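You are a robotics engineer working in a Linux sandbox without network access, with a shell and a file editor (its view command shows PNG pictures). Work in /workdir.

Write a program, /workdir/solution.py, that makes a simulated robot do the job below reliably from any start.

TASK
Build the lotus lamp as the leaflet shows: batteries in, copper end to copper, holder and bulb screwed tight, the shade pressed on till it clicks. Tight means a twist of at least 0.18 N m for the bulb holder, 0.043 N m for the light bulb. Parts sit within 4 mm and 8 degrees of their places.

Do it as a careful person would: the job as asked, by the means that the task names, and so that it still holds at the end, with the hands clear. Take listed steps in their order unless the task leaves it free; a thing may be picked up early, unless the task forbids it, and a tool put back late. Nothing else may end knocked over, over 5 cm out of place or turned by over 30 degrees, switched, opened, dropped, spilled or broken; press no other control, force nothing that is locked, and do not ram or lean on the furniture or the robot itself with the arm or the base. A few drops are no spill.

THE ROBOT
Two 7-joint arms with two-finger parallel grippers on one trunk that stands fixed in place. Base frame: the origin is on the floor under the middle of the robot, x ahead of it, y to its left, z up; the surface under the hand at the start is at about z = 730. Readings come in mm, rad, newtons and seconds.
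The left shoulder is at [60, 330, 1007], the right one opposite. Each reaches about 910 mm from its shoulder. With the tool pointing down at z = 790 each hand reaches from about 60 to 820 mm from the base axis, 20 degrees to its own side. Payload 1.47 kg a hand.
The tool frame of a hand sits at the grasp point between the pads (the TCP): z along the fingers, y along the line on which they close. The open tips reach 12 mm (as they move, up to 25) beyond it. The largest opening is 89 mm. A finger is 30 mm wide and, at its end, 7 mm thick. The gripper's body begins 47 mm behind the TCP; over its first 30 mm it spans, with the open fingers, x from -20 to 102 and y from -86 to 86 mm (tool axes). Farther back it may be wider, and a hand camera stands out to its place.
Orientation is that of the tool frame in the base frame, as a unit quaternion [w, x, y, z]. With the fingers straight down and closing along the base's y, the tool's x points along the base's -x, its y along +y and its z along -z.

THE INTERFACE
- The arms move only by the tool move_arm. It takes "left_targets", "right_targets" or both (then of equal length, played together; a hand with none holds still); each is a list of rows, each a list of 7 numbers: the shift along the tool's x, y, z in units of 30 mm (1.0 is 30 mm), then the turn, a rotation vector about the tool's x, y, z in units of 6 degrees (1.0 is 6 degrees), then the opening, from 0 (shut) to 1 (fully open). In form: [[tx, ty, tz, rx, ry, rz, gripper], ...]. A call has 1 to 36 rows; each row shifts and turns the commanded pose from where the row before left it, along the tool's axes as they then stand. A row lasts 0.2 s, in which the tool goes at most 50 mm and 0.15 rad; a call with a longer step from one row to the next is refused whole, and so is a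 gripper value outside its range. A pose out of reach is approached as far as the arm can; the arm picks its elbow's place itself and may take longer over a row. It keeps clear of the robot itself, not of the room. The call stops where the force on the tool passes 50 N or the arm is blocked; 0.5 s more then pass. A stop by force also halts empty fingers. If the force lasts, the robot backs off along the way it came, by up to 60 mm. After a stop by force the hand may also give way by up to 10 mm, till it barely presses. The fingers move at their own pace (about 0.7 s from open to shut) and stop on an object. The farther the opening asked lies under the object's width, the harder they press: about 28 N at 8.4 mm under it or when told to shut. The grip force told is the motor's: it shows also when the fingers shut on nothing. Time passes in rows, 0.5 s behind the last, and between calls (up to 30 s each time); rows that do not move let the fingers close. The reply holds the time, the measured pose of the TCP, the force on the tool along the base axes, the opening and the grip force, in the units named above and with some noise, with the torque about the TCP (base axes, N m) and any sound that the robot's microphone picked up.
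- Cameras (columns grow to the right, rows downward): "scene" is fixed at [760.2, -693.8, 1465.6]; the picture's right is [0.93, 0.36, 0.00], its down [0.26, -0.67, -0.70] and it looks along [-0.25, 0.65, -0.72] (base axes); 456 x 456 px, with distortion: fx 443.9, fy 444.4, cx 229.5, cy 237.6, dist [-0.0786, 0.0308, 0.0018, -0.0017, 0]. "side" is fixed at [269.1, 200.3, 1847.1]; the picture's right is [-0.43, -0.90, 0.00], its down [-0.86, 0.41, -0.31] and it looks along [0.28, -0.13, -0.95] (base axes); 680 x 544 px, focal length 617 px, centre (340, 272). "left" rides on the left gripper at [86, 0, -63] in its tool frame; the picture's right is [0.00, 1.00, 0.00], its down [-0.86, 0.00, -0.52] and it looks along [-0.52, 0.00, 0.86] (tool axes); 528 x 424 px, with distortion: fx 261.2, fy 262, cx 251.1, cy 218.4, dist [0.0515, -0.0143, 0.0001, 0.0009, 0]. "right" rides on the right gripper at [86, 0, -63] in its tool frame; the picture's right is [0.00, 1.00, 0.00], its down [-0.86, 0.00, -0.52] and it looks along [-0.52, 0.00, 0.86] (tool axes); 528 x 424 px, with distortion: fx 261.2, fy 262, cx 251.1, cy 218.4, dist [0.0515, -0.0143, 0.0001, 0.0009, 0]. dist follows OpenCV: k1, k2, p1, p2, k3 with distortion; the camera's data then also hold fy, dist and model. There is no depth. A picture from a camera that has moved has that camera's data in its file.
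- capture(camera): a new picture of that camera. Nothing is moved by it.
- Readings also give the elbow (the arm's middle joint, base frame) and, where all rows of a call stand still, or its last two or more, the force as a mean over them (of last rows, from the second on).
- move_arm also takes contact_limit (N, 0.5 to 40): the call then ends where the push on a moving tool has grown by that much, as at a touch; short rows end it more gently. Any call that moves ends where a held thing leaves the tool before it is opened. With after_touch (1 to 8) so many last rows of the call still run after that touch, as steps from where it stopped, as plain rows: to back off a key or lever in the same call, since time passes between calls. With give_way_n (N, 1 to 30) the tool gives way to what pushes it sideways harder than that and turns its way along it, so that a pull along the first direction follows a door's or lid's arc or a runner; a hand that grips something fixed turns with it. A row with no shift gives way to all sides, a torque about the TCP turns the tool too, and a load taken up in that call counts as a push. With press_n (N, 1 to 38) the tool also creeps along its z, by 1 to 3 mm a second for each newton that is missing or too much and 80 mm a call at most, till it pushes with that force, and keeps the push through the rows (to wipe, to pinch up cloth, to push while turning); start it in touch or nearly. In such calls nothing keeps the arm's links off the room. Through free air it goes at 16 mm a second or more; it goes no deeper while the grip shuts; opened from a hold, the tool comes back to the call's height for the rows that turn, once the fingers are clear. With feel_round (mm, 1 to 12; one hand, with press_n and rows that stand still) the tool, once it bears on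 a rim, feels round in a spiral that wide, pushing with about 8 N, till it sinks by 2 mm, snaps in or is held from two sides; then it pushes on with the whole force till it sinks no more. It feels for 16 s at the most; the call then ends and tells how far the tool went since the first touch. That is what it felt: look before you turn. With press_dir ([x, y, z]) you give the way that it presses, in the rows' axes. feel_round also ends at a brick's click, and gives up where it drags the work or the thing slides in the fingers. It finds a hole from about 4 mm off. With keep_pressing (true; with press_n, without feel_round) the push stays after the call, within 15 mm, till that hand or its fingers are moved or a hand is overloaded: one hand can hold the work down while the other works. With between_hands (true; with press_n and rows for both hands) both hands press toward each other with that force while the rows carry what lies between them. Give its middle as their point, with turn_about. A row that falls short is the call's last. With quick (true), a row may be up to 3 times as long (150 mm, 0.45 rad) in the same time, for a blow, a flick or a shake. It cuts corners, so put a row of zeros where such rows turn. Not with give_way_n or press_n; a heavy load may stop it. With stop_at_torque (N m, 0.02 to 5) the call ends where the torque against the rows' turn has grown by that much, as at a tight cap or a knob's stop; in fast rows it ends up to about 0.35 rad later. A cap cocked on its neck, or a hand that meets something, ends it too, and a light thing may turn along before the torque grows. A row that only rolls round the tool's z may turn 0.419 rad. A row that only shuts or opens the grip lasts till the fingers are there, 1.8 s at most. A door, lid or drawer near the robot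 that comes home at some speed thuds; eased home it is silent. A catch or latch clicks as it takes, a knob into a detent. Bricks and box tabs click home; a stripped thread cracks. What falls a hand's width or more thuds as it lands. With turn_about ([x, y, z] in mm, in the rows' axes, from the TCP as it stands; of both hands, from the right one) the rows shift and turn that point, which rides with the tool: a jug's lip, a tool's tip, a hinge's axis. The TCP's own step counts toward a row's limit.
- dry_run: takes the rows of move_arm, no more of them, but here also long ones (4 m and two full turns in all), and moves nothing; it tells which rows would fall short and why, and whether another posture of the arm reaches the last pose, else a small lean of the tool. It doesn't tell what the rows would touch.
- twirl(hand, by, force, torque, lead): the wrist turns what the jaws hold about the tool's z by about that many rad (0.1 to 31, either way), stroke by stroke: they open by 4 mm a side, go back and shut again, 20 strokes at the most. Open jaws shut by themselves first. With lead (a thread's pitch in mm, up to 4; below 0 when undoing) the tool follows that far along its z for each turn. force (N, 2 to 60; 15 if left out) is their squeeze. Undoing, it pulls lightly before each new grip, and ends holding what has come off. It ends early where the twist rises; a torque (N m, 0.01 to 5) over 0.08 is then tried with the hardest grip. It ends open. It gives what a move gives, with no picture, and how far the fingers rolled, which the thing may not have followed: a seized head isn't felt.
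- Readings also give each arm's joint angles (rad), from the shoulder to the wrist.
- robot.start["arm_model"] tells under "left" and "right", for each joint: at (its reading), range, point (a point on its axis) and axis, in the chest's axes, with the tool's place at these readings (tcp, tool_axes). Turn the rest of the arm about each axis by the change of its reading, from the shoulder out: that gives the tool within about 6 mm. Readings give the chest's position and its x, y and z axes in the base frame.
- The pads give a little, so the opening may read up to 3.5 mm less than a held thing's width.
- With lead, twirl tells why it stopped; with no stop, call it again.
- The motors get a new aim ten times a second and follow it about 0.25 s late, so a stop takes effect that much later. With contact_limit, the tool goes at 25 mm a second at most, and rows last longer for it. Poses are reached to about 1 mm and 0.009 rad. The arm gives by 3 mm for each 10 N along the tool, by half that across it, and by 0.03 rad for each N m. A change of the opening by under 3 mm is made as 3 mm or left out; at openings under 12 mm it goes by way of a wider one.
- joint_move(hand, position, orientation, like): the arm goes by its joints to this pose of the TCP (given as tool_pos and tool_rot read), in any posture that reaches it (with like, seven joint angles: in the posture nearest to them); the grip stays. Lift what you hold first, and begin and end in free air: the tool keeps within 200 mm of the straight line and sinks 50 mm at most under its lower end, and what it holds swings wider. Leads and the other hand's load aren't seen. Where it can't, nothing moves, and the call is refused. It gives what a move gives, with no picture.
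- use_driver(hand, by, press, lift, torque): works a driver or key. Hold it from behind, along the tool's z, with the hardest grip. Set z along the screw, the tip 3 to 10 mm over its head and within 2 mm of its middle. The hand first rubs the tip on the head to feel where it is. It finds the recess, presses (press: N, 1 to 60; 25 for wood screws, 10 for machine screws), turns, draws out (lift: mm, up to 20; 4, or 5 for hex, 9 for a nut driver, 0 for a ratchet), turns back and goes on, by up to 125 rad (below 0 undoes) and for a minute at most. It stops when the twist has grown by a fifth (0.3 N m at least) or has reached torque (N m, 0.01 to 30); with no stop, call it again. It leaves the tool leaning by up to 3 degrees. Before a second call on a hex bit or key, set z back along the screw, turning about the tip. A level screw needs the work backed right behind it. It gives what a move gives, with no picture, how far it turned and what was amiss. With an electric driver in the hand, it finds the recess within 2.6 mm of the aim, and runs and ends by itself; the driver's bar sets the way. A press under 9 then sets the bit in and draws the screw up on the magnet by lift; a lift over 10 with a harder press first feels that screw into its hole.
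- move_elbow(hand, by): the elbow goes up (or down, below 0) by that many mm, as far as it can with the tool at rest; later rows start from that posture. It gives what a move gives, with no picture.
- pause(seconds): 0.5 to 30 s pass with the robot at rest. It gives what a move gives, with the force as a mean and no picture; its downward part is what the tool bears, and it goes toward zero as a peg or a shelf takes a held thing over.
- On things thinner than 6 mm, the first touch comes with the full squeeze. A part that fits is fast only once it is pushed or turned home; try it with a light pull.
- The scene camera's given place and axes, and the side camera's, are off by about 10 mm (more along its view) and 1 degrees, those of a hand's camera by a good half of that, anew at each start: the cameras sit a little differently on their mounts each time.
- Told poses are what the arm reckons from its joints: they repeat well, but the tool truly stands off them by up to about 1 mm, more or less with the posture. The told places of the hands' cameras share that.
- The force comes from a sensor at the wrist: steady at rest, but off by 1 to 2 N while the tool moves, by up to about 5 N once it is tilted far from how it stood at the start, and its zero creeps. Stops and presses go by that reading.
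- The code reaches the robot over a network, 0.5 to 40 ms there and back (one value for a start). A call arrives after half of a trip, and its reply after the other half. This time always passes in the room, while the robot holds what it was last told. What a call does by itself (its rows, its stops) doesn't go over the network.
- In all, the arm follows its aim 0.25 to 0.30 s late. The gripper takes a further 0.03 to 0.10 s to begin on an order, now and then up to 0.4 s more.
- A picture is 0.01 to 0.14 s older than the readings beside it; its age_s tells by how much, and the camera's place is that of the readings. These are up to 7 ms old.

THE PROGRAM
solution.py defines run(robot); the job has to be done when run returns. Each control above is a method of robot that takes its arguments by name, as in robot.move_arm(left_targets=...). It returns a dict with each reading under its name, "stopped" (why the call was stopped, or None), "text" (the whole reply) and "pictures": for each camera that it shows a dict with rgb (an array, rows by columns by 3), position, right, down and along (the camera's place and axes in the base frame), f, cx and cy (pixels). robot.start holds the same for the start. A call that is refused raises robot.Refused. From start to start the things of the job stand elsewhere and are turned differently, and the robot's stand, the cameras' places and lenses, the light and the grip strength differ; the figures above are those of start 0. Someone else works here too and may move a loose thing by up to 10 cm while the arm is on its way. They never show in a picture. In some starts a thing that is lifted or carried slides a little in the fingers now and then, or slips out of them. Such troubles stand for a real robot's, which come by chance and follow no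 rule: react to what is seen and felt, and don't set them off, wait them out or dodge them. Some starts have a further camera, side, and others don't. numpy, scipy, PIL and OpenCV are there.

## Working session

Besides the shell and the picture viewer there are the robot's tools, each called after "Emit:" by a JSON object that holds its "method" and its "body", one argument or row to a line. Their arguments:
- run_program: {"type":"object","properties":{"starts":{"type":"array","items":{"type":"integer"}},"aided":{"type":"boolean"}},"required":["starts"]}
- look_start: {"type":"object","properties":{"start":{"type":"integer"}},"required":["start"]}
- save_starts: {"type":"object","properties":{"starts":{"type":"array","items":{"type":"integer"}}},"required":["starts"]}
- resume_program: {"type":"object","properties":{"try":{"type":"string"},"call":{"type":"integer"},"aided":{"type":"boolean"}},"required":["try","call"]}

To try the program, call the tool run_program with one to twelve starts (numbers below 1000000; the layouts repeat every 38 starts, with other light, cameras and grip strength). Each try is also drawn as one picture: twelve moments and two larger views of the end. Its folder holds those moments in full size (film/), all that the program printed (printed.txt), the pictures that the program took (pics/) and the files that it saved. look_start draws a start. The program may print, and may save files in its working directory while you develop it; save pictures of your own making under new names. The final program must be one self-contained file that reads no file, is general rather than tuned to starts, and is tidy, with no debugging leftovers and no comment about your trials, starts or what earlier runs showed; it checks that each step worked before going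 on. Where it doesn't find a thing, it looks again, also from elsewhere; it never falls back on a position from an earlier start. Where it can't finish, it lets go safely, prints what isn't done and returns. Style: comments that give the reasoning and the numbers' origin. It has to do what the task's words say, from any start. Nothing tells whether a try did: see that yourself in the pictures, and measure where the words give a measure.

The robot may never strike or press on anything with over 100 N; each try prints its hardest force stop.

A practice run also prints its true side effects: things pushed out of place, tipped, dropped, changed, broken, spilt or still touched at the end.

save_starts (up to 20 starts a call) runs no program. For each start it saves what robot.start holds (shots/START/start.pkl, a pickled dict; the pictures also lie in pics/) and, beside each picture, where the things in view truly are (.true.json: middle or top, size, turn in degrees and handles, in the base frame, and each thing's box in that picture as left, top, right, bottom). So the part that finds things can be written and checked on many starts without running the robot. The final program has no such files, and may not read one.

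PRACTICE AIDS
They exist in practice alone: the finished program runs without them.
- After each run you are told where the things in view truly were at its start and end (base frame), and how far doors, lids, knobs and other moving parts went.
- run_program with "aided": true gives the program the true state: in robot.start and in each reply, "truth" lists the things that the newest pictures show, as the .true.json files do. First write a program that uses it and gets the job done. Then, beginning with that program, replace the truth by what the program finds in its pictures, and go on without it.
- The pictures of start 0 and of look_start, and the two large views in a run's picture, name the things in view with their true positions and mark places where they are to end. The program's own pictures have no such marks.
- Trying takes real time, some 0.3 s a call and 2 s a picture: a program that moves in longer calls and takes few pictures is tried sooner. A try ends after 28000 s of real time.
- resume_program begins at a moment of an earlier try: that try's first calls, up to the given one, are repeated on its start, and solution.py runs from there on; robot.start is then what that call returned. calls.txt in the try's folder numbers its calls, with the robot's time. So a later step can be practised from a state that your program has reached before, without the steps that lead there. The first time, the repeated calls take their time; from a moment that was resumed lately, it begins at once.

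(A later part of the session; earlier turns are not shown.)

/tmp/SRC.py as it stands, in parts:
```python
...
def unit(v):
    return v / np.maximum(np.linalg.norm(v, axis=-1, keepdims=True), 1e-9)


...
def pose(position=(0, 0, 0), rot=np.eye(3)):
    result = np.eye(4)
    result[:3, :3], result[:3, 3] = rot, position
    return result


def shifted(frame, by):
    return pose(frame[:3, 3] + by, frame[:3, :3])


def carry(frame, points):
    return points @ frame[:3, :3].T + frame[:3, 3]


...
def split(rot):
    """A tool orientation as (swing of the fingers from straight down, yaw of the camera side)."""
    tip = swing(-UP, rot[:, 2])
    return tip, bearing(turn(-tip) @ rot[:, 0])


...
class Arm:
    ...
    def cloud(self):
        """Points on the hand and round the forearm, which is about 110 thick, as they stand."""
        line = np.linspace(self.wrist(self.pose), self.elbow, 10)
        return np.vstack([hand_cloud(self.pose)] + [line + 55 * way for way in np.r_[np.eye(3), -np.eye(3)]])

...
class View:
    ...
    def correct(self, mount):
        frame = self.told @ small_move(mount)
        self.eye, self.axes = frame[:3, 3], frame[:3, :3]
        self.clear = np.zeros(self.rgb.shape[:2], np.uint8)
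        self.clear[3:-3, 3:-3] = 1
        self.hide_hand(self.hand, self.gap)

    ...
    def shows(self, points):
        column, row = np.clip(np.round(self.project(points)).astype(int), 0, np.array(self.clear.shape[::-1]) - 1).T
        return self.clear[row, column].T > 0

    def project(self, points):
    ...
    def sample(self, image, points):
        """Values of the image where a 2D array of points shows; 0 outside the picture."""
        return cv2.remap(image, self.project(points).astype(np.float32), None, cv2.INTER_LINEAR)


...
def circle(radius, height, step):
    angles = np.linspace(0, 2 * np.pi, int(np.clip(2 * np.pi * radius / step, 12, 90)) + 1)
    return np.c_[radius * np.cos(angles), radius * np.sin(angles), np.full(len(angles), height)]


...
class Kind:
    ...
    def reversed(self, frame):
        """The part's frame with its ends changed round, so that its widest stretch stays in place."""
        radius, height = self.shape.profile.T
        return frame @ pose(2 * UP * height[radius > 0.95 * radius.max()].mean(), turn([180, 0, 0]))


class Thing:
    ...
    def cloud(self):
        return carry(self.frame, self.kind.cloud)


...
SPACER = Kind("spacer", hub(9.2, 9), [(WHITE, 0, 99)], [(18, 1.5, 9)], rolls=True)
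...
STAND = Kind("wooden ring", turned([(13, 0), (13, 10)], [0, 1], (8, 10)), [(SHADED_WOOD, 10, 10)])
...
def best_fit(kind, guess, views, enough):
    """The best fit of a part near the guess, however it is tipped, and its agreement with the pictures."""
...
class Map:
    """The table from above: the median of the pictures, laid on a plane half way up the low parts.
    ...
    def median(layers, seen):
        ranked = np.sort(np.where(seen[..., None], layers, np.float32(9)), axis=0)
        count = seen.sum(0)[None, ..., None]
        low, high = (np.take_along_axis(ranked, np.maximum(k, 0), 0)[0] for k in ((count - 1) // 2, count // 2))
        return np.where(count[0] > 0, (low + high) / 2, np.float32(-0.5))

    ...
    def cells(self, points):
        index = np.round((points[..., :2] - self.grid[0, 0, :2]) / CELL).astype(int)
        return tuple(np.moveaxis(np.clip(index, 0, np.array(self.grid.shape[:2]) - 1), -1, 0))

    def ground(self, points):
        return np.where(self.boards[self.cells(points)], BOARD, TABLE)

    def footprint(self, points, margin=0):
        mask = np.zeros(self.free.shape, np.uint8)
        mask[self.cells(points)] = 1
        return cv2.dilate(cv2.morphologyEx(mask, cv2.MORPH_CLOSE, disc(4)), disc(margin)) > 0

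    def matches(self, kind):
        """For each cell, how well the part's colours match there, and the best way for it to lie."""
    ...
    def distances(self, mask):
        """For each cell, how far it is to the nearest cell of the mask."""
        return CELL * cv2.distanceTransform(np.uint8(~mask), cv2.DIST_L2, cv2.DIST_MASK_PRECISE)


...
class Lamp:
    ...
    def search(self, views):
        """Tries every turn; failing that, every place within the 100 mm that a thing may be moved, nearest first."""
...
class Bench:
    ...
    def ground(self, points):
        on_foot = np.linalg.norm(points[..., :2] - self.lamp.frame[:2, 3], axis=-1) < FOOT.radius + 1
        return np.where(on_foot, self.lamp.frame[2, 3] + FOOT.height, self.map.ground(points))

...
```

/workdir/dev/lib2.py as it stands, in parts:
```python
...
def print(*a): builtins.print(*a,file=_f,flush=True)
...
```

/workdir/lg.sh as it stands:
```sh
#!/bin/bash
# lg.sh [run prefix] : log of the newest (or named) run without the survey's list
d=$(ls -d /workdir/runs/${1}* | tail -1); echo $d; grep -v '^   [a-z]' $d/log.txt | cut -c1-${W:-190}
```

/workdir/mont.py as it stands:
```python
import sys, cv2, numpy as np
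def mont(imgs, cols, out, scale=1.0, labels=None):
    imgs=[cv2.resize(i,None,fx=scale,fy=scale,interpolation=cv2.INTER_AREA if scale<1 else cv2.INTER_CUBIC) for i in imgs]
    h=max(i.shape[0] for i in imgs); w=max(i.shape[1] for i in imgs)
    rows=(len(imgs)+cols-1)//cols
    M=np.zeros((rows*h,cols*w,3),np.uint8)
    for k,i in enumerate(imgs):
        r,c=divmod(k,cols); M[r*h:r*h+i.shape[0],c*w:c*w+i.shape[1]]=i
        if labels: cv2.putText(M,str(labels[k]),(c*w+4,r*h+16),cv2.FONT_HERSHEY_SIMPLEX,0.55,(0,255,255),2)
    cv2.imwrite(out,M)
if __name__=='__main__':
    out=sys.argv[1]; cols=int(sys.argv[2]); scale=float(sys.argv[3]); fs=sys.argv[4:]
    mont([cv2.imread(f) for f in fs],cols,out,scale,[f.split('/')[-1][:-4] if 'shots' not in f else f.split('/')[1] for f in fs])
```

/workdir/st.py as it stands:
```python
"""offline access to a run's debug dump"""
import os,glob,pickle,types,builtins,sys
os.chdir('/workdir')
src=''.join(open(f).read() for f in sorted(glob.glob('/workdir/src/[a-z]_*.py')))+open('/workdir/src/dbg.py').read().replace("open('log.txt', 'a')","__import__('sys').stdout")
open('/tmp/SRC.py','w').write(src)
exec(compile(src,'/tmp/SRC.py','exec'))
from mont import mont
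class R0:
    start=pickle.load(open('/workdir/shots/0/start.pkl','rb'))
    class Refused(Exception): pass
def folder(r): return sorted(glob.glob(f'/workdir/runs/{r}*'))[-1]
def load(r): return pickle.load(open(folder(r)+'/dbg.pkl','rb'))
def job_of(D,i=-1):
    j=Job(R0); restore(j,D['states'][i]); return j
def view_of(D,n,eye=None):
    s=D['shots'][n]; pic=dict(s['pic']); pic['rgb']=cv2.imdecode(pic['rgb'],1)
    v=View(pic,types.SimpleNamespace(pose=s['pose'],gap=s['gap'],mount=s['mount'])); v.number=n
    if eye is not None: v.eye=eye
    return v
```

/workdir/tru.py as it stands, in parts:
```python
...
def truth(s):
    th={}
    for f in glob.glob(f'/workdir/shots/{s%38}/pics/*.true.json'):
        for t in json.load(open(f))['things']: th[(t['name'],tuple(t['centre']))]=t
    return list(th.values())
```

View /workdir/v.png

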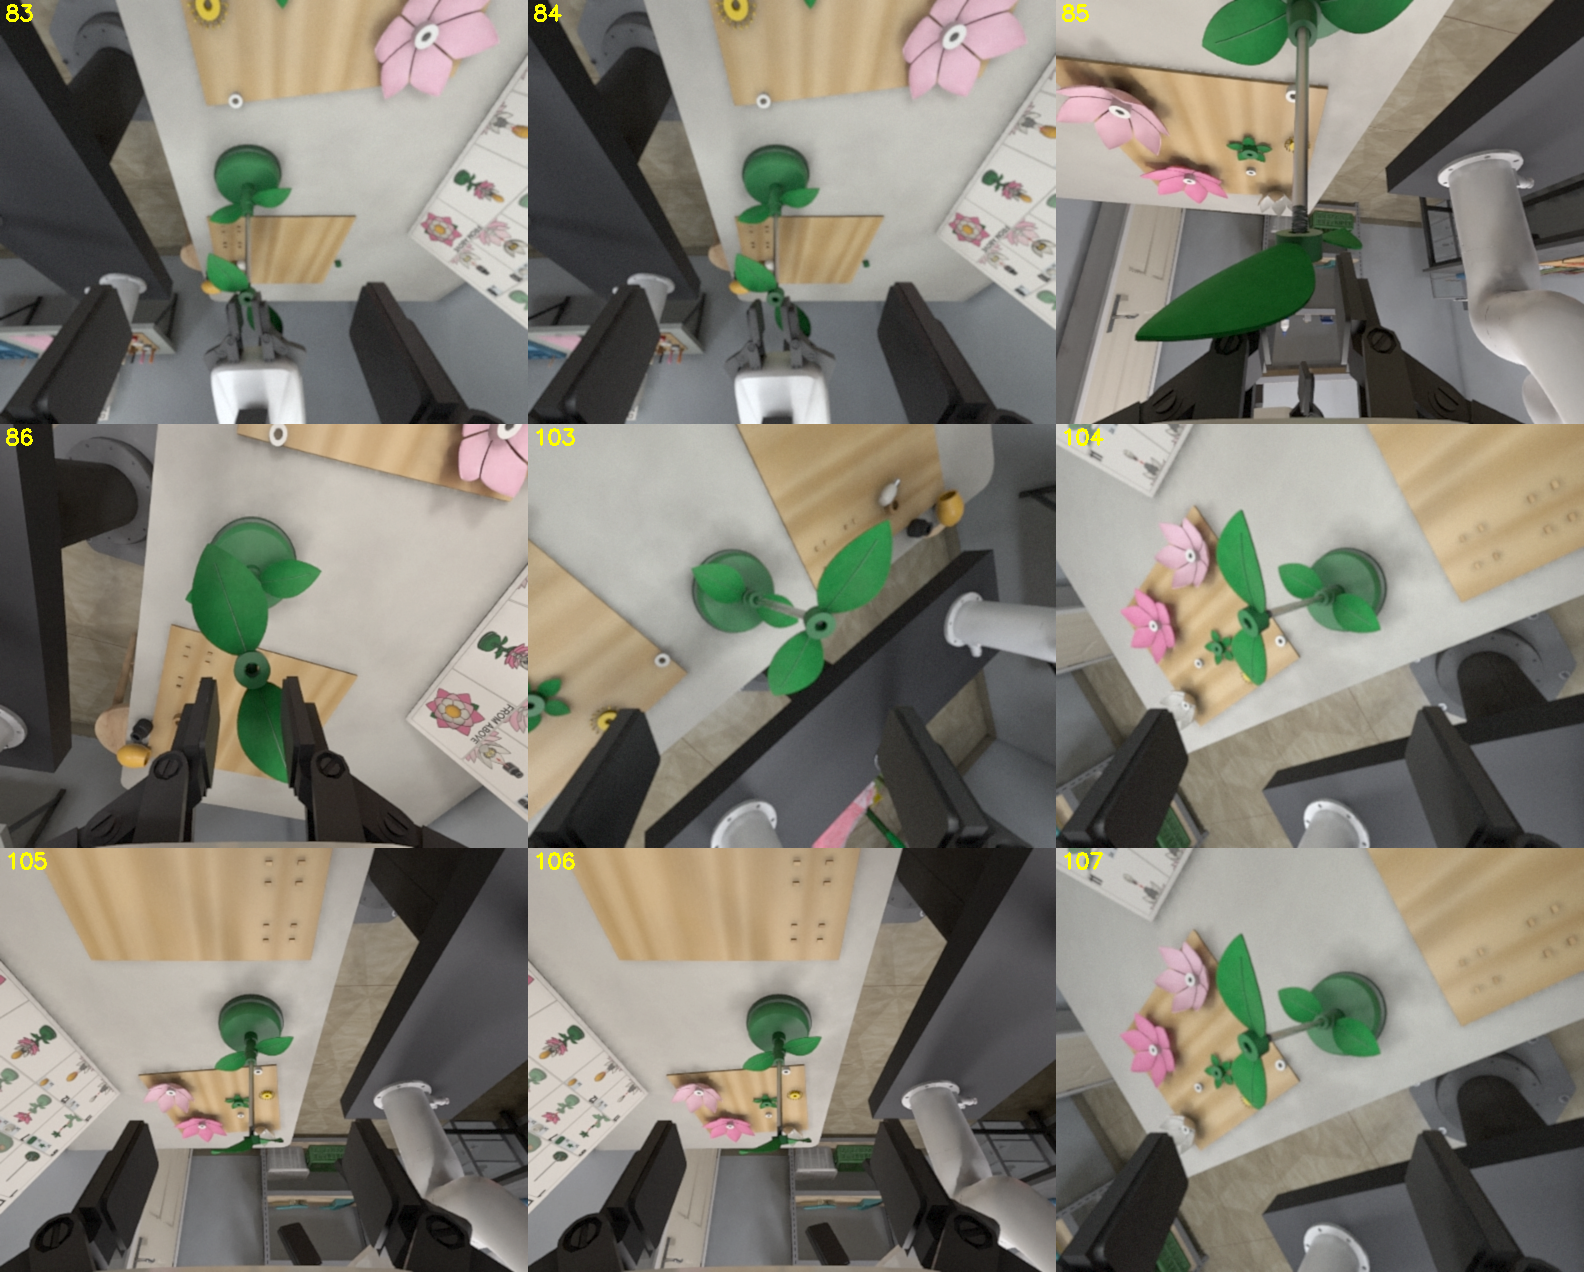

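```bash
cd /workdir && W=170 ./lg.sh 036_start118 | awk '/== the spacer at 156/{p=1} /== the small/{p=0} p' | grep -v "^    lamp\|skew\|going to\|down to" ; grep "^   spacer\|^   wooden" runs/036_start118/log.txt;  W=170 ./lg.sh 036_start175 | awk '/== the spacer at 156/{p=1} /== the medium/{p=0} p' | grep -v "^    lamp\|skew\|going to\|down to"; cat > t44.py <<'E'
import sys,glob,pickle,cv2
from mont import mont
from st import *
ims=[]
for r in sys.argv[2:]:
    D=load(r); k=0; on=False
    for label,frame,views in D['fits']:
        if label.startswith('inspect'): on=sys.argv[1] in label
        for _ in views:
            if on and (label.startswith('inspect') or label=='last'): ims.append(cv2.imdecode(D['crops'][k],1))
            k+=1
mont(ims,9,'/workdir/v.png')
E
python t44.py spacer 036_start116 036_start118 036_start175
```

```text
== the spacer at 156 mm at 668 s, call 407, real 1112
    inspect 0.64 [378.8  271.98 738.5 ] [ 0.02  0.75 -0.66] [-1.3  -1.53  1.63]
    cost 15.9
    grasp left [379.34 276.15 759.18] [-0.04 -0.66 -0.75] -82 in part [-11.76  14.02  15.  ] [ 0.64 -0.77  0.  ]
    last look 0.17 [-1.5  -0.13  0.02]
!! TROUBLE the spacer has moved ['put_on:1711', 'bring:1718', 'fetch:1379', 'grip:1400']
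== the spacer at 156 mm at 687 s, call 416, real 1137
  stand [442.13 145.97 730.  ] 59 -> [442.13 145.97 730.  ] 59
    inspect 0.86 [307.9  392.02 740.8 ] [-0.06 -0.   -1.  ] [-0.06 -0.52  0.51]
    cost 14.6
    grasp left [309.29 392.08 762.94] [-0.06 -0.   -1.  ] -4 in part [ 0.   -0.   26.69] [ 0. -0. -1.]
    last look 0.75 [ 0.17  0.01 -0.15]
    gap 17.2 28.0 [-0.2  0.1  0. ]
    in hand 0.7 [-0.69 -0.1  -0.08] [ 0.1   4.39 -0.22] 17.2
    FELT 155.4 [ -0.3  -0.3 -71.2] nd): it sank and bears again, or is held from two sides [-0.1  0.3  0.9]
    SEAT spacer 0.68 [-0.22 -0.69 -0.01] [ 0.12 -0.23  0.  ]
== the medium petal tier at 165 mm at 807 s, call 493, real 1315
    inspect 0.68 [570.91 322.15 743.82] [-0.  0.  1.] [-1.06  0.17  1.87]
    cost 7.5
    grasp left [570.88 322.16 770.22] [ 0. -0. -1.] 1 in part [-0.   0.  34.4] [-0. -0. -1.]
    last look 0.73 [ 0.48 -0.   -0.5 ]
    gap 21.2 27.6 [0. 0. 0.]
    in hand 0.63 [-0.55 -0.41 -0.02] [0.25 0.13 1.66] 21.2
    FELT 163.5 [ -0.5   0.5 -62.1]  [-1.7 -1.6  9. ]
    SEAT medium petal tier 0.72 [-0.03 -0.61 -0.78] [-0.87  0.77  0.67]
== the spacer at 181 mm at 861 s, call 520, real 1560
    inspect 0.35 [261.75 568.37 744.28] [-0.77  0.    0.64] [ 3.61 -9.52  4.36]
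!! TROUBLE the spacer is not where it was seen ['put_on:1711', 'bring:1718', 'fetch:1365', 'inspect:1340']
== the spacer at 181 mm at 870 s, call 526, real 1571
  stand [441.78 145.87 729.99] 60 -> [441.78 145.87 730.  ] 60
    inspect 0.63 [ 346.42 -169.77  740.07] [ 0.35  0.23 -0.91] [ 3.56  3.22 -0.53]
    cost 18.3
    grasp right [ 334.05 -178.19  761.95] [ 0.07  0.04 -1.  ] 6 in part [ 4.24  1.54 30.62] [ 0.32  0.12 -0.94]
    last look 0.39 [-1.64 -1.35  0.97]
    touched 8.4
    then 9.8 [-0.4  1.   1.4]
!! TROUBLE the fingers met something beside the spacer ['put_on:1711', 'bring:1718', 'fetch:1379', 'grip:1411']
== the spacer at 181 mm at 967 s, call 588, real 1676
  stand [441.88 146.08 729.99] 60 -> [460.  86. 730.] 60
    grasp left [441.86 146.07 972.76] [ 0.  0. -1.] -5 1
    SEARCHED 0.52 [441.73 146.11 730.  ] 59.3 [ 0. -0.  1.]
    gap 7.6
    lifted [  0.2  -0.1 -14.3] [441.9 146.9 987.2]
    inspect 0.0 [366.59 166.26 732.34] [ 0.11 -0.09  0.99] [0. 0. 0.]
!! TROUBLE the spacer is not where it was seen ['put_on:1711', 'bring:1718', 'fetch:1365', 'inspect:1340']
== the spacer at 181 mm at 1098 s, call 660, real 1872
  stand [461.14  85.62 729.99] 60 -> [461.14  85.62 730.  ] 60
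    inspect 0.55 [379.47 270.94 738.98] [-0.09  0.61 -0.79] [ 0.16 -2.71  2.16]
    cost 17.1
    grasp left [380.11 280.33 759.53] [ 0.02 -0.79 -0.61] -76 in part [-15.34  12.87  15.  ] [ 0.77 -0.64  0.  ]
    last look 0.46 [ 2.13  0.07 -0.11]
    touched 8.2
    then 7.6 [ 0.5 -1.3 -0.2]
!! TROUBLE the fingers met something beside the spacer ['put_on:1711', 'bring:1718', 'fetch:1379', 'grip:1411']
== the spacer at 181 mm at 1211 s, call 723, real 1993
  stand [460.97  85.6  729.99] 60 -> [518.  88. 730.] 60
    grasp left [461.08  85.62 972.77] [ 0.  0. -1.] 1 -2
    SEARCHED 0.51 [460.82  85.55 730.  ] 59.6 [0. 0. 1.]
    gap 7.6
    lifted [  0.1   0.  -14.5] [460.8  85.7 987.7]
    inspect 0.59 [379.96 270.36 736.75] [ 0.07  0.62 -0.78] [-0.01 -2.73 -0.57]
    cost 11.8
    grasp left [378.68 264.53 760.12] [ 0.07  0.62 -0.78] -81 in part [-9.85 -1.74 26.46] [-0. -0. -1.]
    last look 0.84 [2.31 0.54 2.11]
    gap 16.8 28.4 [ 0.2  0.2 -0.2]
    in hand 0.6 [-1.3  -0.06  0.29] [ 0.08  6.41 -0.25] 16.8
    SEAT spacer 0.63 [ 0.11 -0.83  0.02] [ 0.12 -0.3  -0.01]
   spacer [307.99 392.51 739.92] [-0.13  0.02 -0.99] (0.63, 0.9)
   spacer [380.1  273.5  736.87] [ 0.01 -0.81  0.59] (0.24, 0.67)
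   wooden ring [ 346.53 -173.08  744.32] [-0.54 -0.13  0.83] (0.3, 0.68)
   spacer [307.95 392.54 740.28] [-0.14  0.06 -0.99] (0.59, 0.9)
   spacer [258.15 577.89 739.92] [-0.81 -0.05  0.59] (0.14, 0.7)
   wooden ring [ 346.63 -173.32  744.3 ] [-0.56 -0.04  0.83] (0.29, 0.68)
   spacer [ 342.86 -172.99  740.6 ] [ 0.41  0.05 -0.91] (0.22, 0.76)
   wooden ring [ 382.83 -299.86  743.23] [-0.   -0.93  0.37] (0.14, 0.56)
   spacer [366.59 166.26 732.34] [ 0.11 -0.09  0.99] (0.14, 0.24)
   wooden ring [ 346.8  -173.91  743.48] [-0.53  0.11  0.84] (0.32, 0.68)
   spacer [379.32 273.65 736.82] [ 0.04 -0.82  0.57] (0.29, 0.65)
   wooden ring [ 347.58 -173.12  744.79] [-0.52 -0.11  0.85] (0.29, 0.68)
   spacer [379.97 273.1  737.32] [ 0.02 -0.61  0.79] (0.28, 0.7)
   wooden ring [ 347.69 -173.85  745.35] [-0.54  0.02  0.84] (0.31, 0.68)
== the spacer at 156 mm at 593 s, call 379, real 958
    inspect 0.51 [ 504.26 -125.5   739.95] [ 0.14 -0.88 -0.45] [-0.55  0.88  2.05]
    cost 21.9
    grasp right [ 502.9  -123.5   765.65] [-0.02  0.45 -0.89] 73 in part [16.85 14.14 18.  ] [-0.77 -0.64 -0.  ]
    last look 0.3 [-0.18  0.24 -0.06]
    touched 8.1
    then 7.7 [ 1.3 -0.9  0.8]
!! TROUBLE the fingers met something beside the spacer ['put_on:1711', 'bring:1718', 'fetch:1379', 'grip:1411']
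== the spacer at 156 mm at 625 s, call 401, real 990
  stand [496.57 133.86 729.99] 63 -> [496.57 133.86 730.  ] 63
    inspect 0.81 [598.57 600.75 740.52] [0.03 0.01 1.  ] [-0.92 -0.19  0.58]
    cost 6.2
    grasp left [599.22 600.96 762.47] [-0.03 -0.01 -1.  ] 0 in part [-0.    0.   26.46] [-0. -0. -1.]
    last look 0.85 [-0.   -0.37  0.12]
    gap 16.8 27.4 [0.3 0.8 0.1]
    in hand 0.66 [ 0.14 -0.1  -1.04] [ 0.11  1.92 -0.09] 16.8
    FELT 155.5 [ -0.3   0.3 -55.4] nd): it sank and bears again, or is held from two sides [0.  0.  0.5]
    SEAT spacer 0.66 [-0.47  0.14  0.43] [ 0.12 -0.29 -0.  ]
```

View /workdir/v.png

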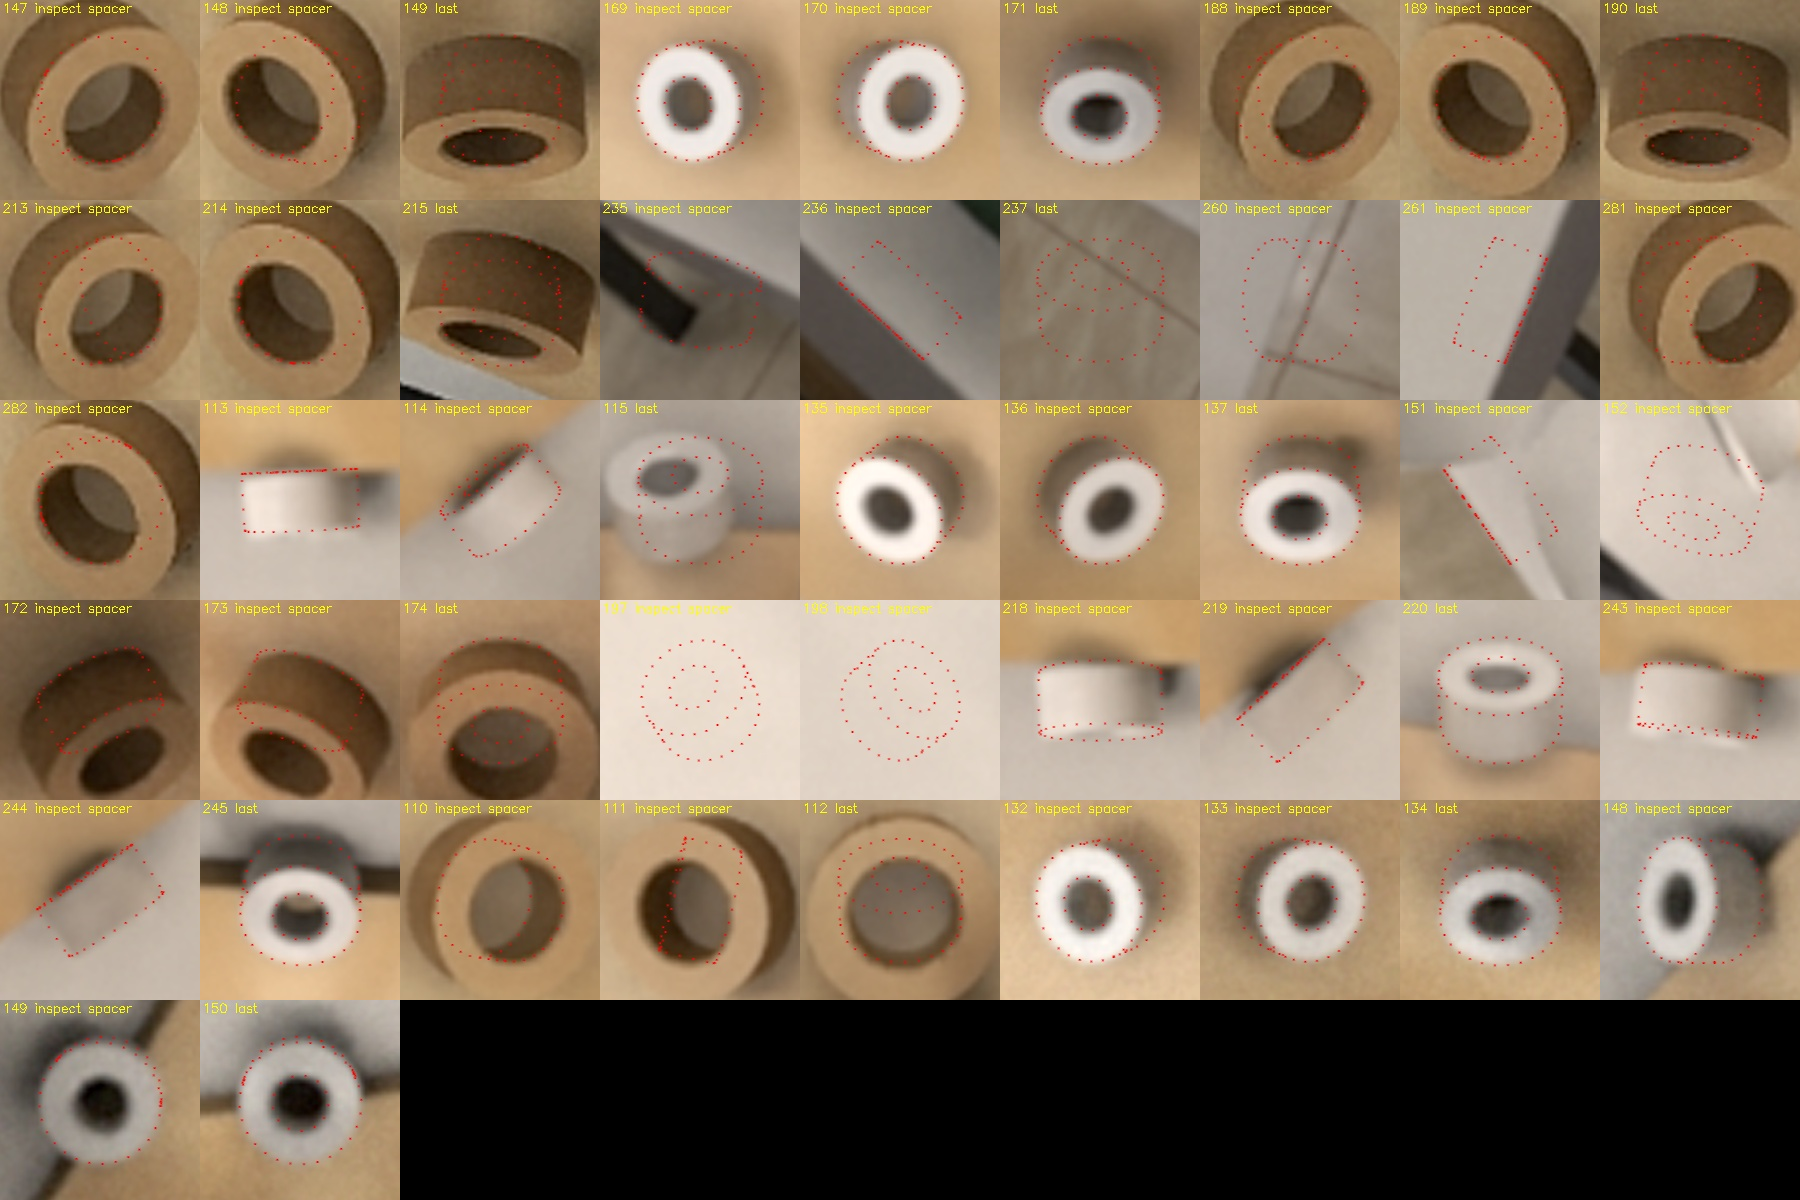

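```bash
cd /workdir && ls runs/036_start116; cat > t45.py <<'E'
from st import *
import st
def maps(r,first=0):
    D=load(r); s=D['states'][0]; V=[]
    for n in range(first,first+16):
        v=view_of(D,n); v.correct(s['arms'][0 if D['shots'][n]['side']=='left' else 1]['mount']); V.append(v)
    j=job_of(D,0)
    return Map(V,s['leaflet']),V,j
if __name__=='__main__':
  ims=[]
  for r,p in (('036_start116',(397,490,738)),('036_start118',(381,272,739)),('036_start175',(589,656,739)),('036_start160',(604,286,738))):
    m,V,j=maps(r); p=np.array(p,float); c=m.cells(p); sc,_=m.matches(SPACER)
    T=m.tones[c[0]-25:c[0]+25,c[1]-25:c[1]+25]
    ims.append(cv2.resize(cv2.cvtColor(np.uint8(np.clip(160+200*T[...,0],0,255)),cv2.COLOR_GRAY2BGR),(200,200),interpolation=0))
    ims.append(cv2.resize(cv2.cvtColor(np.uint8(np.clip(500*sc[c[0]-25:c[0]+25,c[1]-25:c[1]+25],0,255)),cv2.COLOR_GRAY2BGR),(200,200),interpolation=0))
    print(r,sc[c[0]-5:c[0]+6,c[1]-5:c[1]+6].max())
    vs=sorted((v for v in V if v.shows(p)),key=lambda v:np.linalg.norm(v.eye-p))
    for v in (vs+vs[-1:]*6)[:6]:
        u=v.project(p); M=np.array([[5,0,100-5*u[0]],[0,5,100-5*u[1]]]); ims.append(cv2.warpAffine(v.rgb[...,::-1].copy(),M,(200,200),flags=cv2.INTER_CUBIC))
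    fr,a=best_fit(SPACER,pose(p-[0,0,4.5]),vs[:5],.72); print(a,carry(fr,SPACER.shape.middle),fr[:3,2],len(vs))
  mont(ims,8,'/workdir/v.png')
E
python t45.py
```

```text
calls.txt
dbg.pkl
film
film.png
log.txt
pics
printed.txt
solution.py
036_start116 0.16589217
0.662887230099193 [397.67 489.55 736.12] [-0.54  0.02  0.84] 4
036_start118 0.23903926
0.6417710481118242 [379.49 273.32 736.46] [ 0.01 -0.82  0.58] 5
036_start175 0.25705537
0.6271668982924566 [589.35 654.99 737.37] [0.02 0.54 0.84] 3
036_start160 0.58015186
0.8576681410244668 [605.77 286.69 737.11] [-0.01 -0.41  0.91] 10
```

View /workdir/v.png

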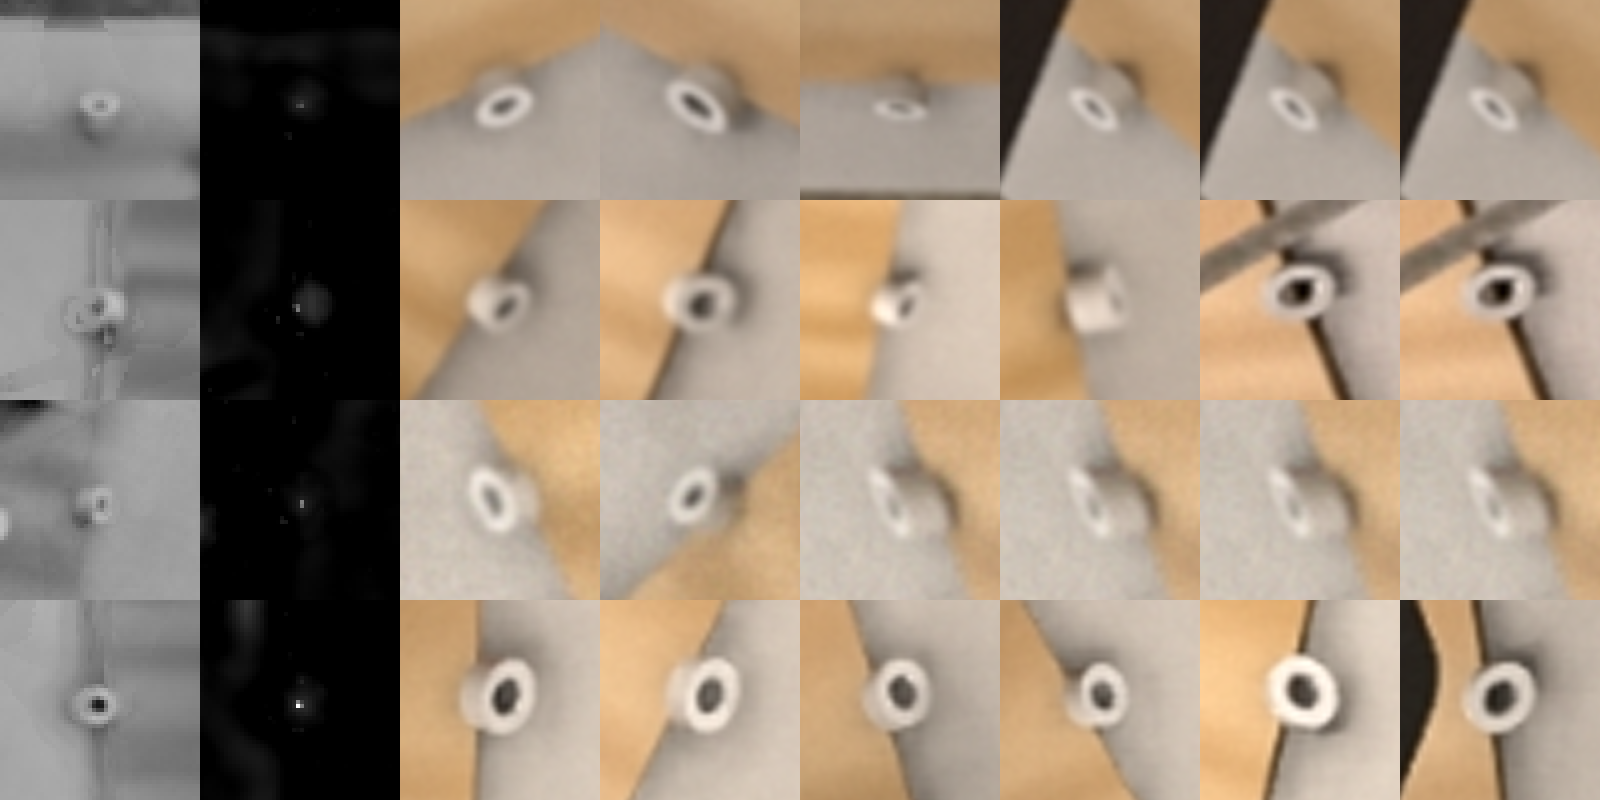

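```bash
cd /workdir && cat tru.py | head -30; ls runs/036_start116/pics | head -5; head -c 600 runs/036_start116/printed.txt; ls shots | head -50; ls shots/0
```

```text
import json,glob,pickle,numpy as np
def truth(s):
    th={}
    for f in glob.glob(f'/workdir/shots/{s%38}/pics/*.true.json'):
        for t in json.load(open(f))['things']: th[(t['name'],tuple(t['centre']))]=t
    return list(th.values())
000_left.json
000_left.png
000_right.json
000_right.png
000_scene.json
At the foot cover at 14 mm: the right hand did not arrive (stopped in row 3 (right hand): the held thing left the tool; the commanded pose is now the measured one).
At the spacer at 156 mm: the spacer has moved.
At the spacer at 181 mm: the spacer has moved.
At the spacer at 181 mm: the spacer has moved.
At the spacer at 181 mm: the spacer has moved.
At the spacer at 181 mm: the spacer is not where it was seen.
At the spacer at 181 mm: the spacer is not where it was seen.
Not done: the spacer at 181 mm, the small petal tier at 190 mm, the stamen crown at 206 mm, the bulb holder at 216 mm, tigh0
1
10
11
12
13
14
15
16
17
18
19
2
20
21
22
23
24
25
26
27
28
29
3
30
31
32
33
34
35
36
37
4
5
6
7
8
9
pics
start.pkl
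```

```bash
cd /workdir && cat > t46.py <<'E'
from t45 import *
from tru import truth
import st
st.say=lambda *a:None
def feats(m,fr,views):
    holes=[];faces=[];chroma=[]
    for v in views:
        f=fr if fr[:3,2]@(v.eye-fr[:3,3])>0 else SPACER.reversed(fr)
        bal=v.balance
        face=v.sample(v.tones,carry(f,circle(6.7,9,2))[None])[0]-bal; hole=v.sample(v.tones,carry(f,circle(1.5,9,2))[None])[0]-bal
        faces.append(np.median(face[:,0])); holes.append(np.percentile(face[:,0],25)-np.median(hole[:,0]))
        chroma.append(np.median(v.sample(v.tones,carry(f,SPACER.cloud)[None])[0][:,2]-bal[2]))
    return np.mean(faces),np.mean(holes),np.mean(chroma)
for r in sys.argv[1:]:
    m,V,j=maps(r); n=int(folder(r).split('start')[1]); T=[np.array(t['centre']) for t in truth(n) if t['name']=='spacer']
    for v in V:
        lay=v.sample(v.tones,m.grid); ok=v.shows(m.grid)&(unit(v.eye-m.grid)[...,2]>.65)&m.bare&m.table
        v.balance=np.median(lay[ok],axis=0) if ok.sum()>50 else V[0].balance
    m.free&=~m.footprint(j.lamp.cloud[j.lamp.body[:,2]<40],2) if False else m.free
    D=load(r)
    for t in j.loose:
        if t.kind not in (SPACER,STAND): m.free&=~m.footprint(t.cloud,3)
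    kind=SPACER; score,ways=m.matches(kind); score*=m.free
    for _ in range(9):
        cell=np.unravel_index(np.argmax(score),score.shape); place,colour=m.grid[cell],float(score[cell])
        if colour<.06: break
        score[np.linalg.norm(m.grid-place,axis=2)<18]=0
        guess=shifted(pose(rot=ways[cell])@pose(-kind.shape.middle),place); guess[2,3]+=m.ground(place)-carry(guess,kind.cloud)[:,2].min()
        views=sorted((v for v in V if v.shows(place)),key=lambda v:np.linalg.norm(v.eye-place))[:5]
        fr,a=best_fit(kind,guess,views,.72); c=carry(fr,kind.shape.middle)
        true=min(np.linalg.norm((c-t)[:2]) for t in T)<12
        print(r[4:],'TRUE ' if true else 'false',c.round(),'map %.2f agreed %.2f face %.2f hole %.2f chroma %.2f'%(colour,a,*feats(m,fr,views)),'in %.0f'%m.distances(~m.table)[m.cells(c)],flush=True)
E
R=$(ls runs | grep "^03[56]"); (python t46.py $(echo "$R" | sed -n '1~2p') > tmp/a.txt & python t46.py $(echo "$R" | sed -n '2~2p') > tmp/b.txt; wait); cat tmp/a.txt tmp/b.txt | grep TRUE | sort -k9 -n | awk '{print}' | cut -c1-120 | sort -t' ' -k1,1 | awk '1' > tmp/true.txt; python - <<'E'
import re
rows=[l.strip() for f in 'ab' for l in open(f'/workdir/tmp/{f}.txt')]
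g=lambda l,k: float(re.search(k+r' (-?[\d.]+)',l).group(1))
T=sorted([l for l in rows if 'TRUE' in l],key=lambda l:g(l,'map')+g(l,'agreed')); F=sorted([l for l in rows if 'false' in l],key=lambda l:-g(l,'map')-g(l,'agreed'))
print(len(T),len(F)); print('\n'.join(T[:14])); print('\n'.join(F[:22])); print(); print('\n'.join(sorted(F,key=lambda l:-g(l,'hole'))[:12]))
E
```

```text
48 168
start116 TRUE  [397. 490. 736.] map 0.17 agreed 0.66 face 0.13 hole 0.24 chroma 0.01 in 46
start121 TRUE  [438. 378. 734.] map 0.21 agreed 0.64 face 0.01 hole 0.64 chroma 0.00 in 38
start175 TRUE  [589. 655. 737.] map 0.26 agreed 0.63 face 0.12 hole 0.24 chroma -0.00 in 138
start118 TRUE  [380. 274. 737.] map 0.24 agreed 0.67 face -0.06 hole 0.14 chroma 0.02 in 126
start151 TRUE  [490. 116. 736.] map 0.38 agreed 0.72 face 0.02 hole 0.59 chroma -0.00 in 92
start137 TRUE  [588. 656. 740.] map 0.34 agreed 0.81 face 0.17 hole 0.45 chroma 0.00 in 140
start132 TRUE  [348. 315. 733.] map 0.37 agreed 0.84 face 0.18 hole 0.74 chroma -0.03 in 50
start129 TRUE  [396. 346. 733.] map 0.39 agreed 0.83 face 0.13 hole 0.74 chroma -0.03 in 46
start151 TRUE  [467. 288. 736.] map 0.45 agreed 0.86 face 0.09 hole 0.79 chroma 0.06 in 68
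start125 TRUE  [431. 166. 734.] map 0.45 agreed 0.87 face 0.19 hole 0.85 chroma -0.03 in 34
start120 TRUE  [549. 224. 734.] map 0.47 agreed 0.86 face 0.22 hole 0.75 chroma -0.02 in 148
start122 TRUE  [604. 286. 737.] map 0.53 agreed 0.80 face 0.10 hole 0.71 chroma -0.00 in 254
start121 TRUE  [484. 372. 742.] map 0.44 agreed 0.89 face -0.00 hole 0.67 chroma 0.10 in 84
start132 TRUE  [527. 465. 741.] map 0.50 agreed 0.89 face 0.21 hole 0.93 chroma 0.06 in 228
start177 false [577.  62. 744.] map 0.49 agreed 0.70 face -0.64 hole -0.11 chroma 0.18 in 226
start177 false [573.  62. 745.] map 0.50 agreed 0.67 face -0.54 hole -0.35 chroma 0.10 in 222
start128 false [677.  98. 743.] map 0.50 agreed 0.65 face -0.77 hole -0.19 chroma 0.22 in 281
start114 false [585.  63. 747.] map 0.38 agreed 0.72 face -0.61 hole -0.37 chroma 0.06 in 284
start121 false [688.  80. 748.] map 0.37 agreed 0.73 face -0.66 hole -0.28 chroma 0.15 in 288
start159 false [688.  79. 750.] map 0.39 agreed 0.71 face -0.66 hole -0.23 chroma 0.07 in 290
start116 false [632. 156. 746.] map 0.43 agreed 0.66 face -0.74 hole -0.16 chroma 0.11 in 283
start128 false [733.  60. 744.] map 0.42 agreed 0.65 face -0.83 hole -0.11 chroma 0.02 in 334
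start125 false [596.  -2. 742.] map 0.37 agreed 0.67 face -0.96 hole -0.19 chroma -0.03 in 198
start131 false [ 393. -225.  746.] map 0.30 agreed 0.73 face -0.81 hole -0.10 chroma 0.49 in 88
start141 false [ 553. -235.  738.] map 0.28 agreed 0.74 face -0.72 hole -0.15 chroma 0.47 in 108
start114 false [544.  47. 741.] map 0.36 agreed 0.66 face -0.77 hole -0.14 chroma -0.03 in 244
start137 false [581. 140. 746.] map 0.31 agreed 0.70 face -0.94 hole -0.16 chroma -0.04 in 184
start162 false [652. 229. 746.] map 0.26 agreed 0.75 face -0.65 hole -0.21 chroma 0.04 in 254
start175 false [ 505. -126.  738.] map 0.25 agreed 0.75 face -0.75 hole -0.37 chroma 0.43 in 104
start121 false [683.  78. 748.] map 0.25 agreed 0.75 face -0.75 hole -0.09 chroma 0.33 in 282
start116 false [ 448. -160.  740.] map 0.25 agreed 0.75 face -0.82 hole -0.55 chroma 0.48 in 100
start141 false [634.  72. 746.] map 0.24 agreed 0.75 face -0.88 hole -0.27 chroma 0.06 in 188
start159 false [744.  38. 746.] map 0.26 agreed 0.73 face -0.86 hole -0.10 chroma 0.37 in 346
start129 false [545.  25. 745.] map 0.33 agreed 0.65 face -0.76 hole -0.21 chroma 0.15 in 196
start137 false [546. 176. 745.] map 0.24 agreed 0.73 face -0.84 hole -0.11 chroma 0.23 in 150
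start160 false [528. 123. 747.] map 0.24 agreed 0.73 face -0.84 hole -0.16 chroma 0.13 in 183

start151 false [ 430. -145.  738.] map 0.10 agreed 0.75 face -0.95 hole 0.38 chroma 0.09 in 32
start151 false [ 490. -323.  746.] map 0.10 agreed 0.68 face -0.89 hole 0.09 chroma 0.50 in 92
start128 false [682. 107. 748.] map 0.24 agreed 0.46 face -0.79 hole 0.08 chroma 0.03 in 286
start125 false [ 772. -378.  740.] map 0.10 agreed 0.82 face -0.87 hole 0.07 chroma 0.08 in 226
start141 false [630. 106. 759.] map 0.39 agreed 0.50 face -0.92 hole 0.02 chroma 0.01 in 184
start139 false [531.  66. 748.] map 0.19 agreed 0.62 face -1.15 hole 0.02 chroma -0.04 in 178
start118 false [470. 176. 753.] map 0.16 agreed 0.69 face -1.12 hole 0.01 chroma -0.04 in 216
start124 false [ 433. -263.  759.] map 0.18 agreed 0.76 face -0.94 hole -0.00 chroma -0.09 in 32
start118 false [260. 578. 743.] map 0.14 agreed 0.68 face -0.16 hole -0.00 chroma 0.00 in 6
start132 false [581. 181. 753.] map 0.23 agreed 0.53 face -0.91 hole 0.00 chroma 0.01 in 284
start125 false [568. -28. 769.] map 0.26 agreed 0.49 face -1.15 hole 0.00 chroma 0.00 in 170
start132 false [344. 651. 771.] map 0.13 agreed 0.47 face -0.15 hole 0.00 chroma -0.00 in 44
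```

```bash
cd /workdir && grep -B7 -A3 "HEARD.*\(force on\|passed\|50\)" runs/036_start114/log.txt runs/036_start130/log.txt -h | grep -v "^   [a-z]" | cut -c1-260 | head -70
```

```text
    touched -0.5
    then -0.5 [-0.2  0.2  0.3]
    gap 16.9 27.9 [0.  0.1 0.1]
    lamp 0.74 [438.28  76.26 730.  ] 59.1 [-0.13  0.64]
    in hand 0.83 [ 0.38  0.13 -1.07] [-0.1   0.87  0.04] 16.9
    going to 216.0 False 216.3 [0.  2.2 0.4]
    going to 53.0 True 62.4 [-0.5  0.3  2. ]
    HEARD the right tool went since the first touch: [2.7, -1.1, -2.3] | stops so far: 1, the hardest at 50 N | stopped in row 2 (right hand): the force on the tool passed its limit at 50 N (the readings are from after the stop); the commanded pose is now the 
    FELT 56.9 [ 3.  -1.2 -5. ] and): the force on the tool passed its limit at 50 N (t [ 3.5 -2.   1.4]
    going to 53.0 True 60.8 [ 0.7 -1.3  7.4]
    HEARD the right tool went since the first touch: [-0.1, 0.8, 0.0] | stops so far: 2, the hardest at 50 N | stopped in row 2 (right hand): the force on the tool passed its limit at 50 N (the readings are from after the stop); the commanded pose is now the m
    FELT 55.4 [-1.3  0.4 -5.5] and): the force on the tool passed its limit at 50 N (t [ 0.  -2.1  1.6]
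    lamp 0.75 [442.26  75.58 730.  ] 59.0 [ 3.85 -0.04]
    down to 55.4 beside [-1.12  1.  ]
--
    press 1052.6 [-2.3  0.2  7.2] 
    press 1052.4 [-2.9 -0.2  9.6] 
    press 1052.0 [-3.3 -1.1 12.3] 
    press 1051.9 [-3.8 -0.7 13.9] 
    press 1051.6 [-3.9 -0.8 16.6] 
    press 1051.3 [-3.9 -0.9 19.3] 
    press 1051.0 [-3.  -0.4 21.6] 
    HEARD heard: snap | stops so far: 2, the hardest at 50 N [-5.3 -2.1 20.7] [ 443.4   75.2 1047.3]
    press 1047.3 [-5.3 -2.1 20.7] heard: snap
    HEARD stops so far: 2, the hardest at 50 N | stopped in row 3 (right hand): the held thing left the tool; the commanded pose is now the measured one [-1.2  0.   0.5] [ 443.6   72.7 1053.1]
    SEAT shade 0.92 [1.6  0.19 0.95] [-0.43 -0.98 -0.04]
end 1096 s, call 666, real 2495
--
    going to 237 True 248.3 [-0.3 -0.1  0.4]
    FELT 248.6 [0.2 5.9 0.1]  [ 0.2 -0.2  7.7]
    lamp 0.76 [461.41  38.97 730.  ] 52.6 [ 0.33 -0.49]
    down to 248.6 beside [0.09 5.72]
    lamp 0.77 [461.44  38.96 730.  ] 52.7 [ 0.37 -0.5 ]
    in hand 0.8 [2.4  0.08 0.36] [ 0.28  1.36 -0.19] 22.1
    going to 237 True 248.4 [0.  0.  0.7]
    HEARD the right tool went since the first touch: [0.1, -1.2, 0.0] | stops so far: 1, the hardest at 50 N | stopped in row 2 (right hand): the force on the tool passed its limit at 50 N (the readings are from after the stop); the commanded pose is now the m
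    FELT 248.5 [ 0.  -1.2 -0.2] and): the force on the tool passed its limit at 50 N (t [0. 0. 0.]
    lamp 0.74 [460.85  38.7  730.  ] 52.6 [-0.22 -0.76]
    down to 248.5 beside [ 0.43 -1.57]
--
    press 1051.2 [-1.5 -0.3 13.2] 
    press 1051.1 [-2.4 -1.3 16.2] 
    press 1051.0 [-2.6 -1.7 18.8] 
    press 1050.8 [-2.7 -1.8 21.2] 
    press 1050.4 [-3.1 -2.3 23.8] 
    press 1050.4 [-2.7 -2.3 25.2] 
    press 1050.2 [-3.  -2.7 27.9] 
    HEARD heard: snap | stops so far: 1, the hardest at 50 N [-4.2 -4.4 30.9] [ 461.2   40.8 1049.6]
    press 1049.6 [-4.2 -4.4 30.9] heard: snap
    HEARD stops so far: 1, the hardest at 50 N | stopped in row 3 (right hand): the held thing left the tool; the commanded pose is now the measured one [-0.3  0.1  0.3] [ 460.4   38.3 1051.6]
    SEAT shade 0.92 [0.85 0.66 0.48] [ 0.3  -0.84 -0.01]
end 1580 s, call 896, real 4070
```

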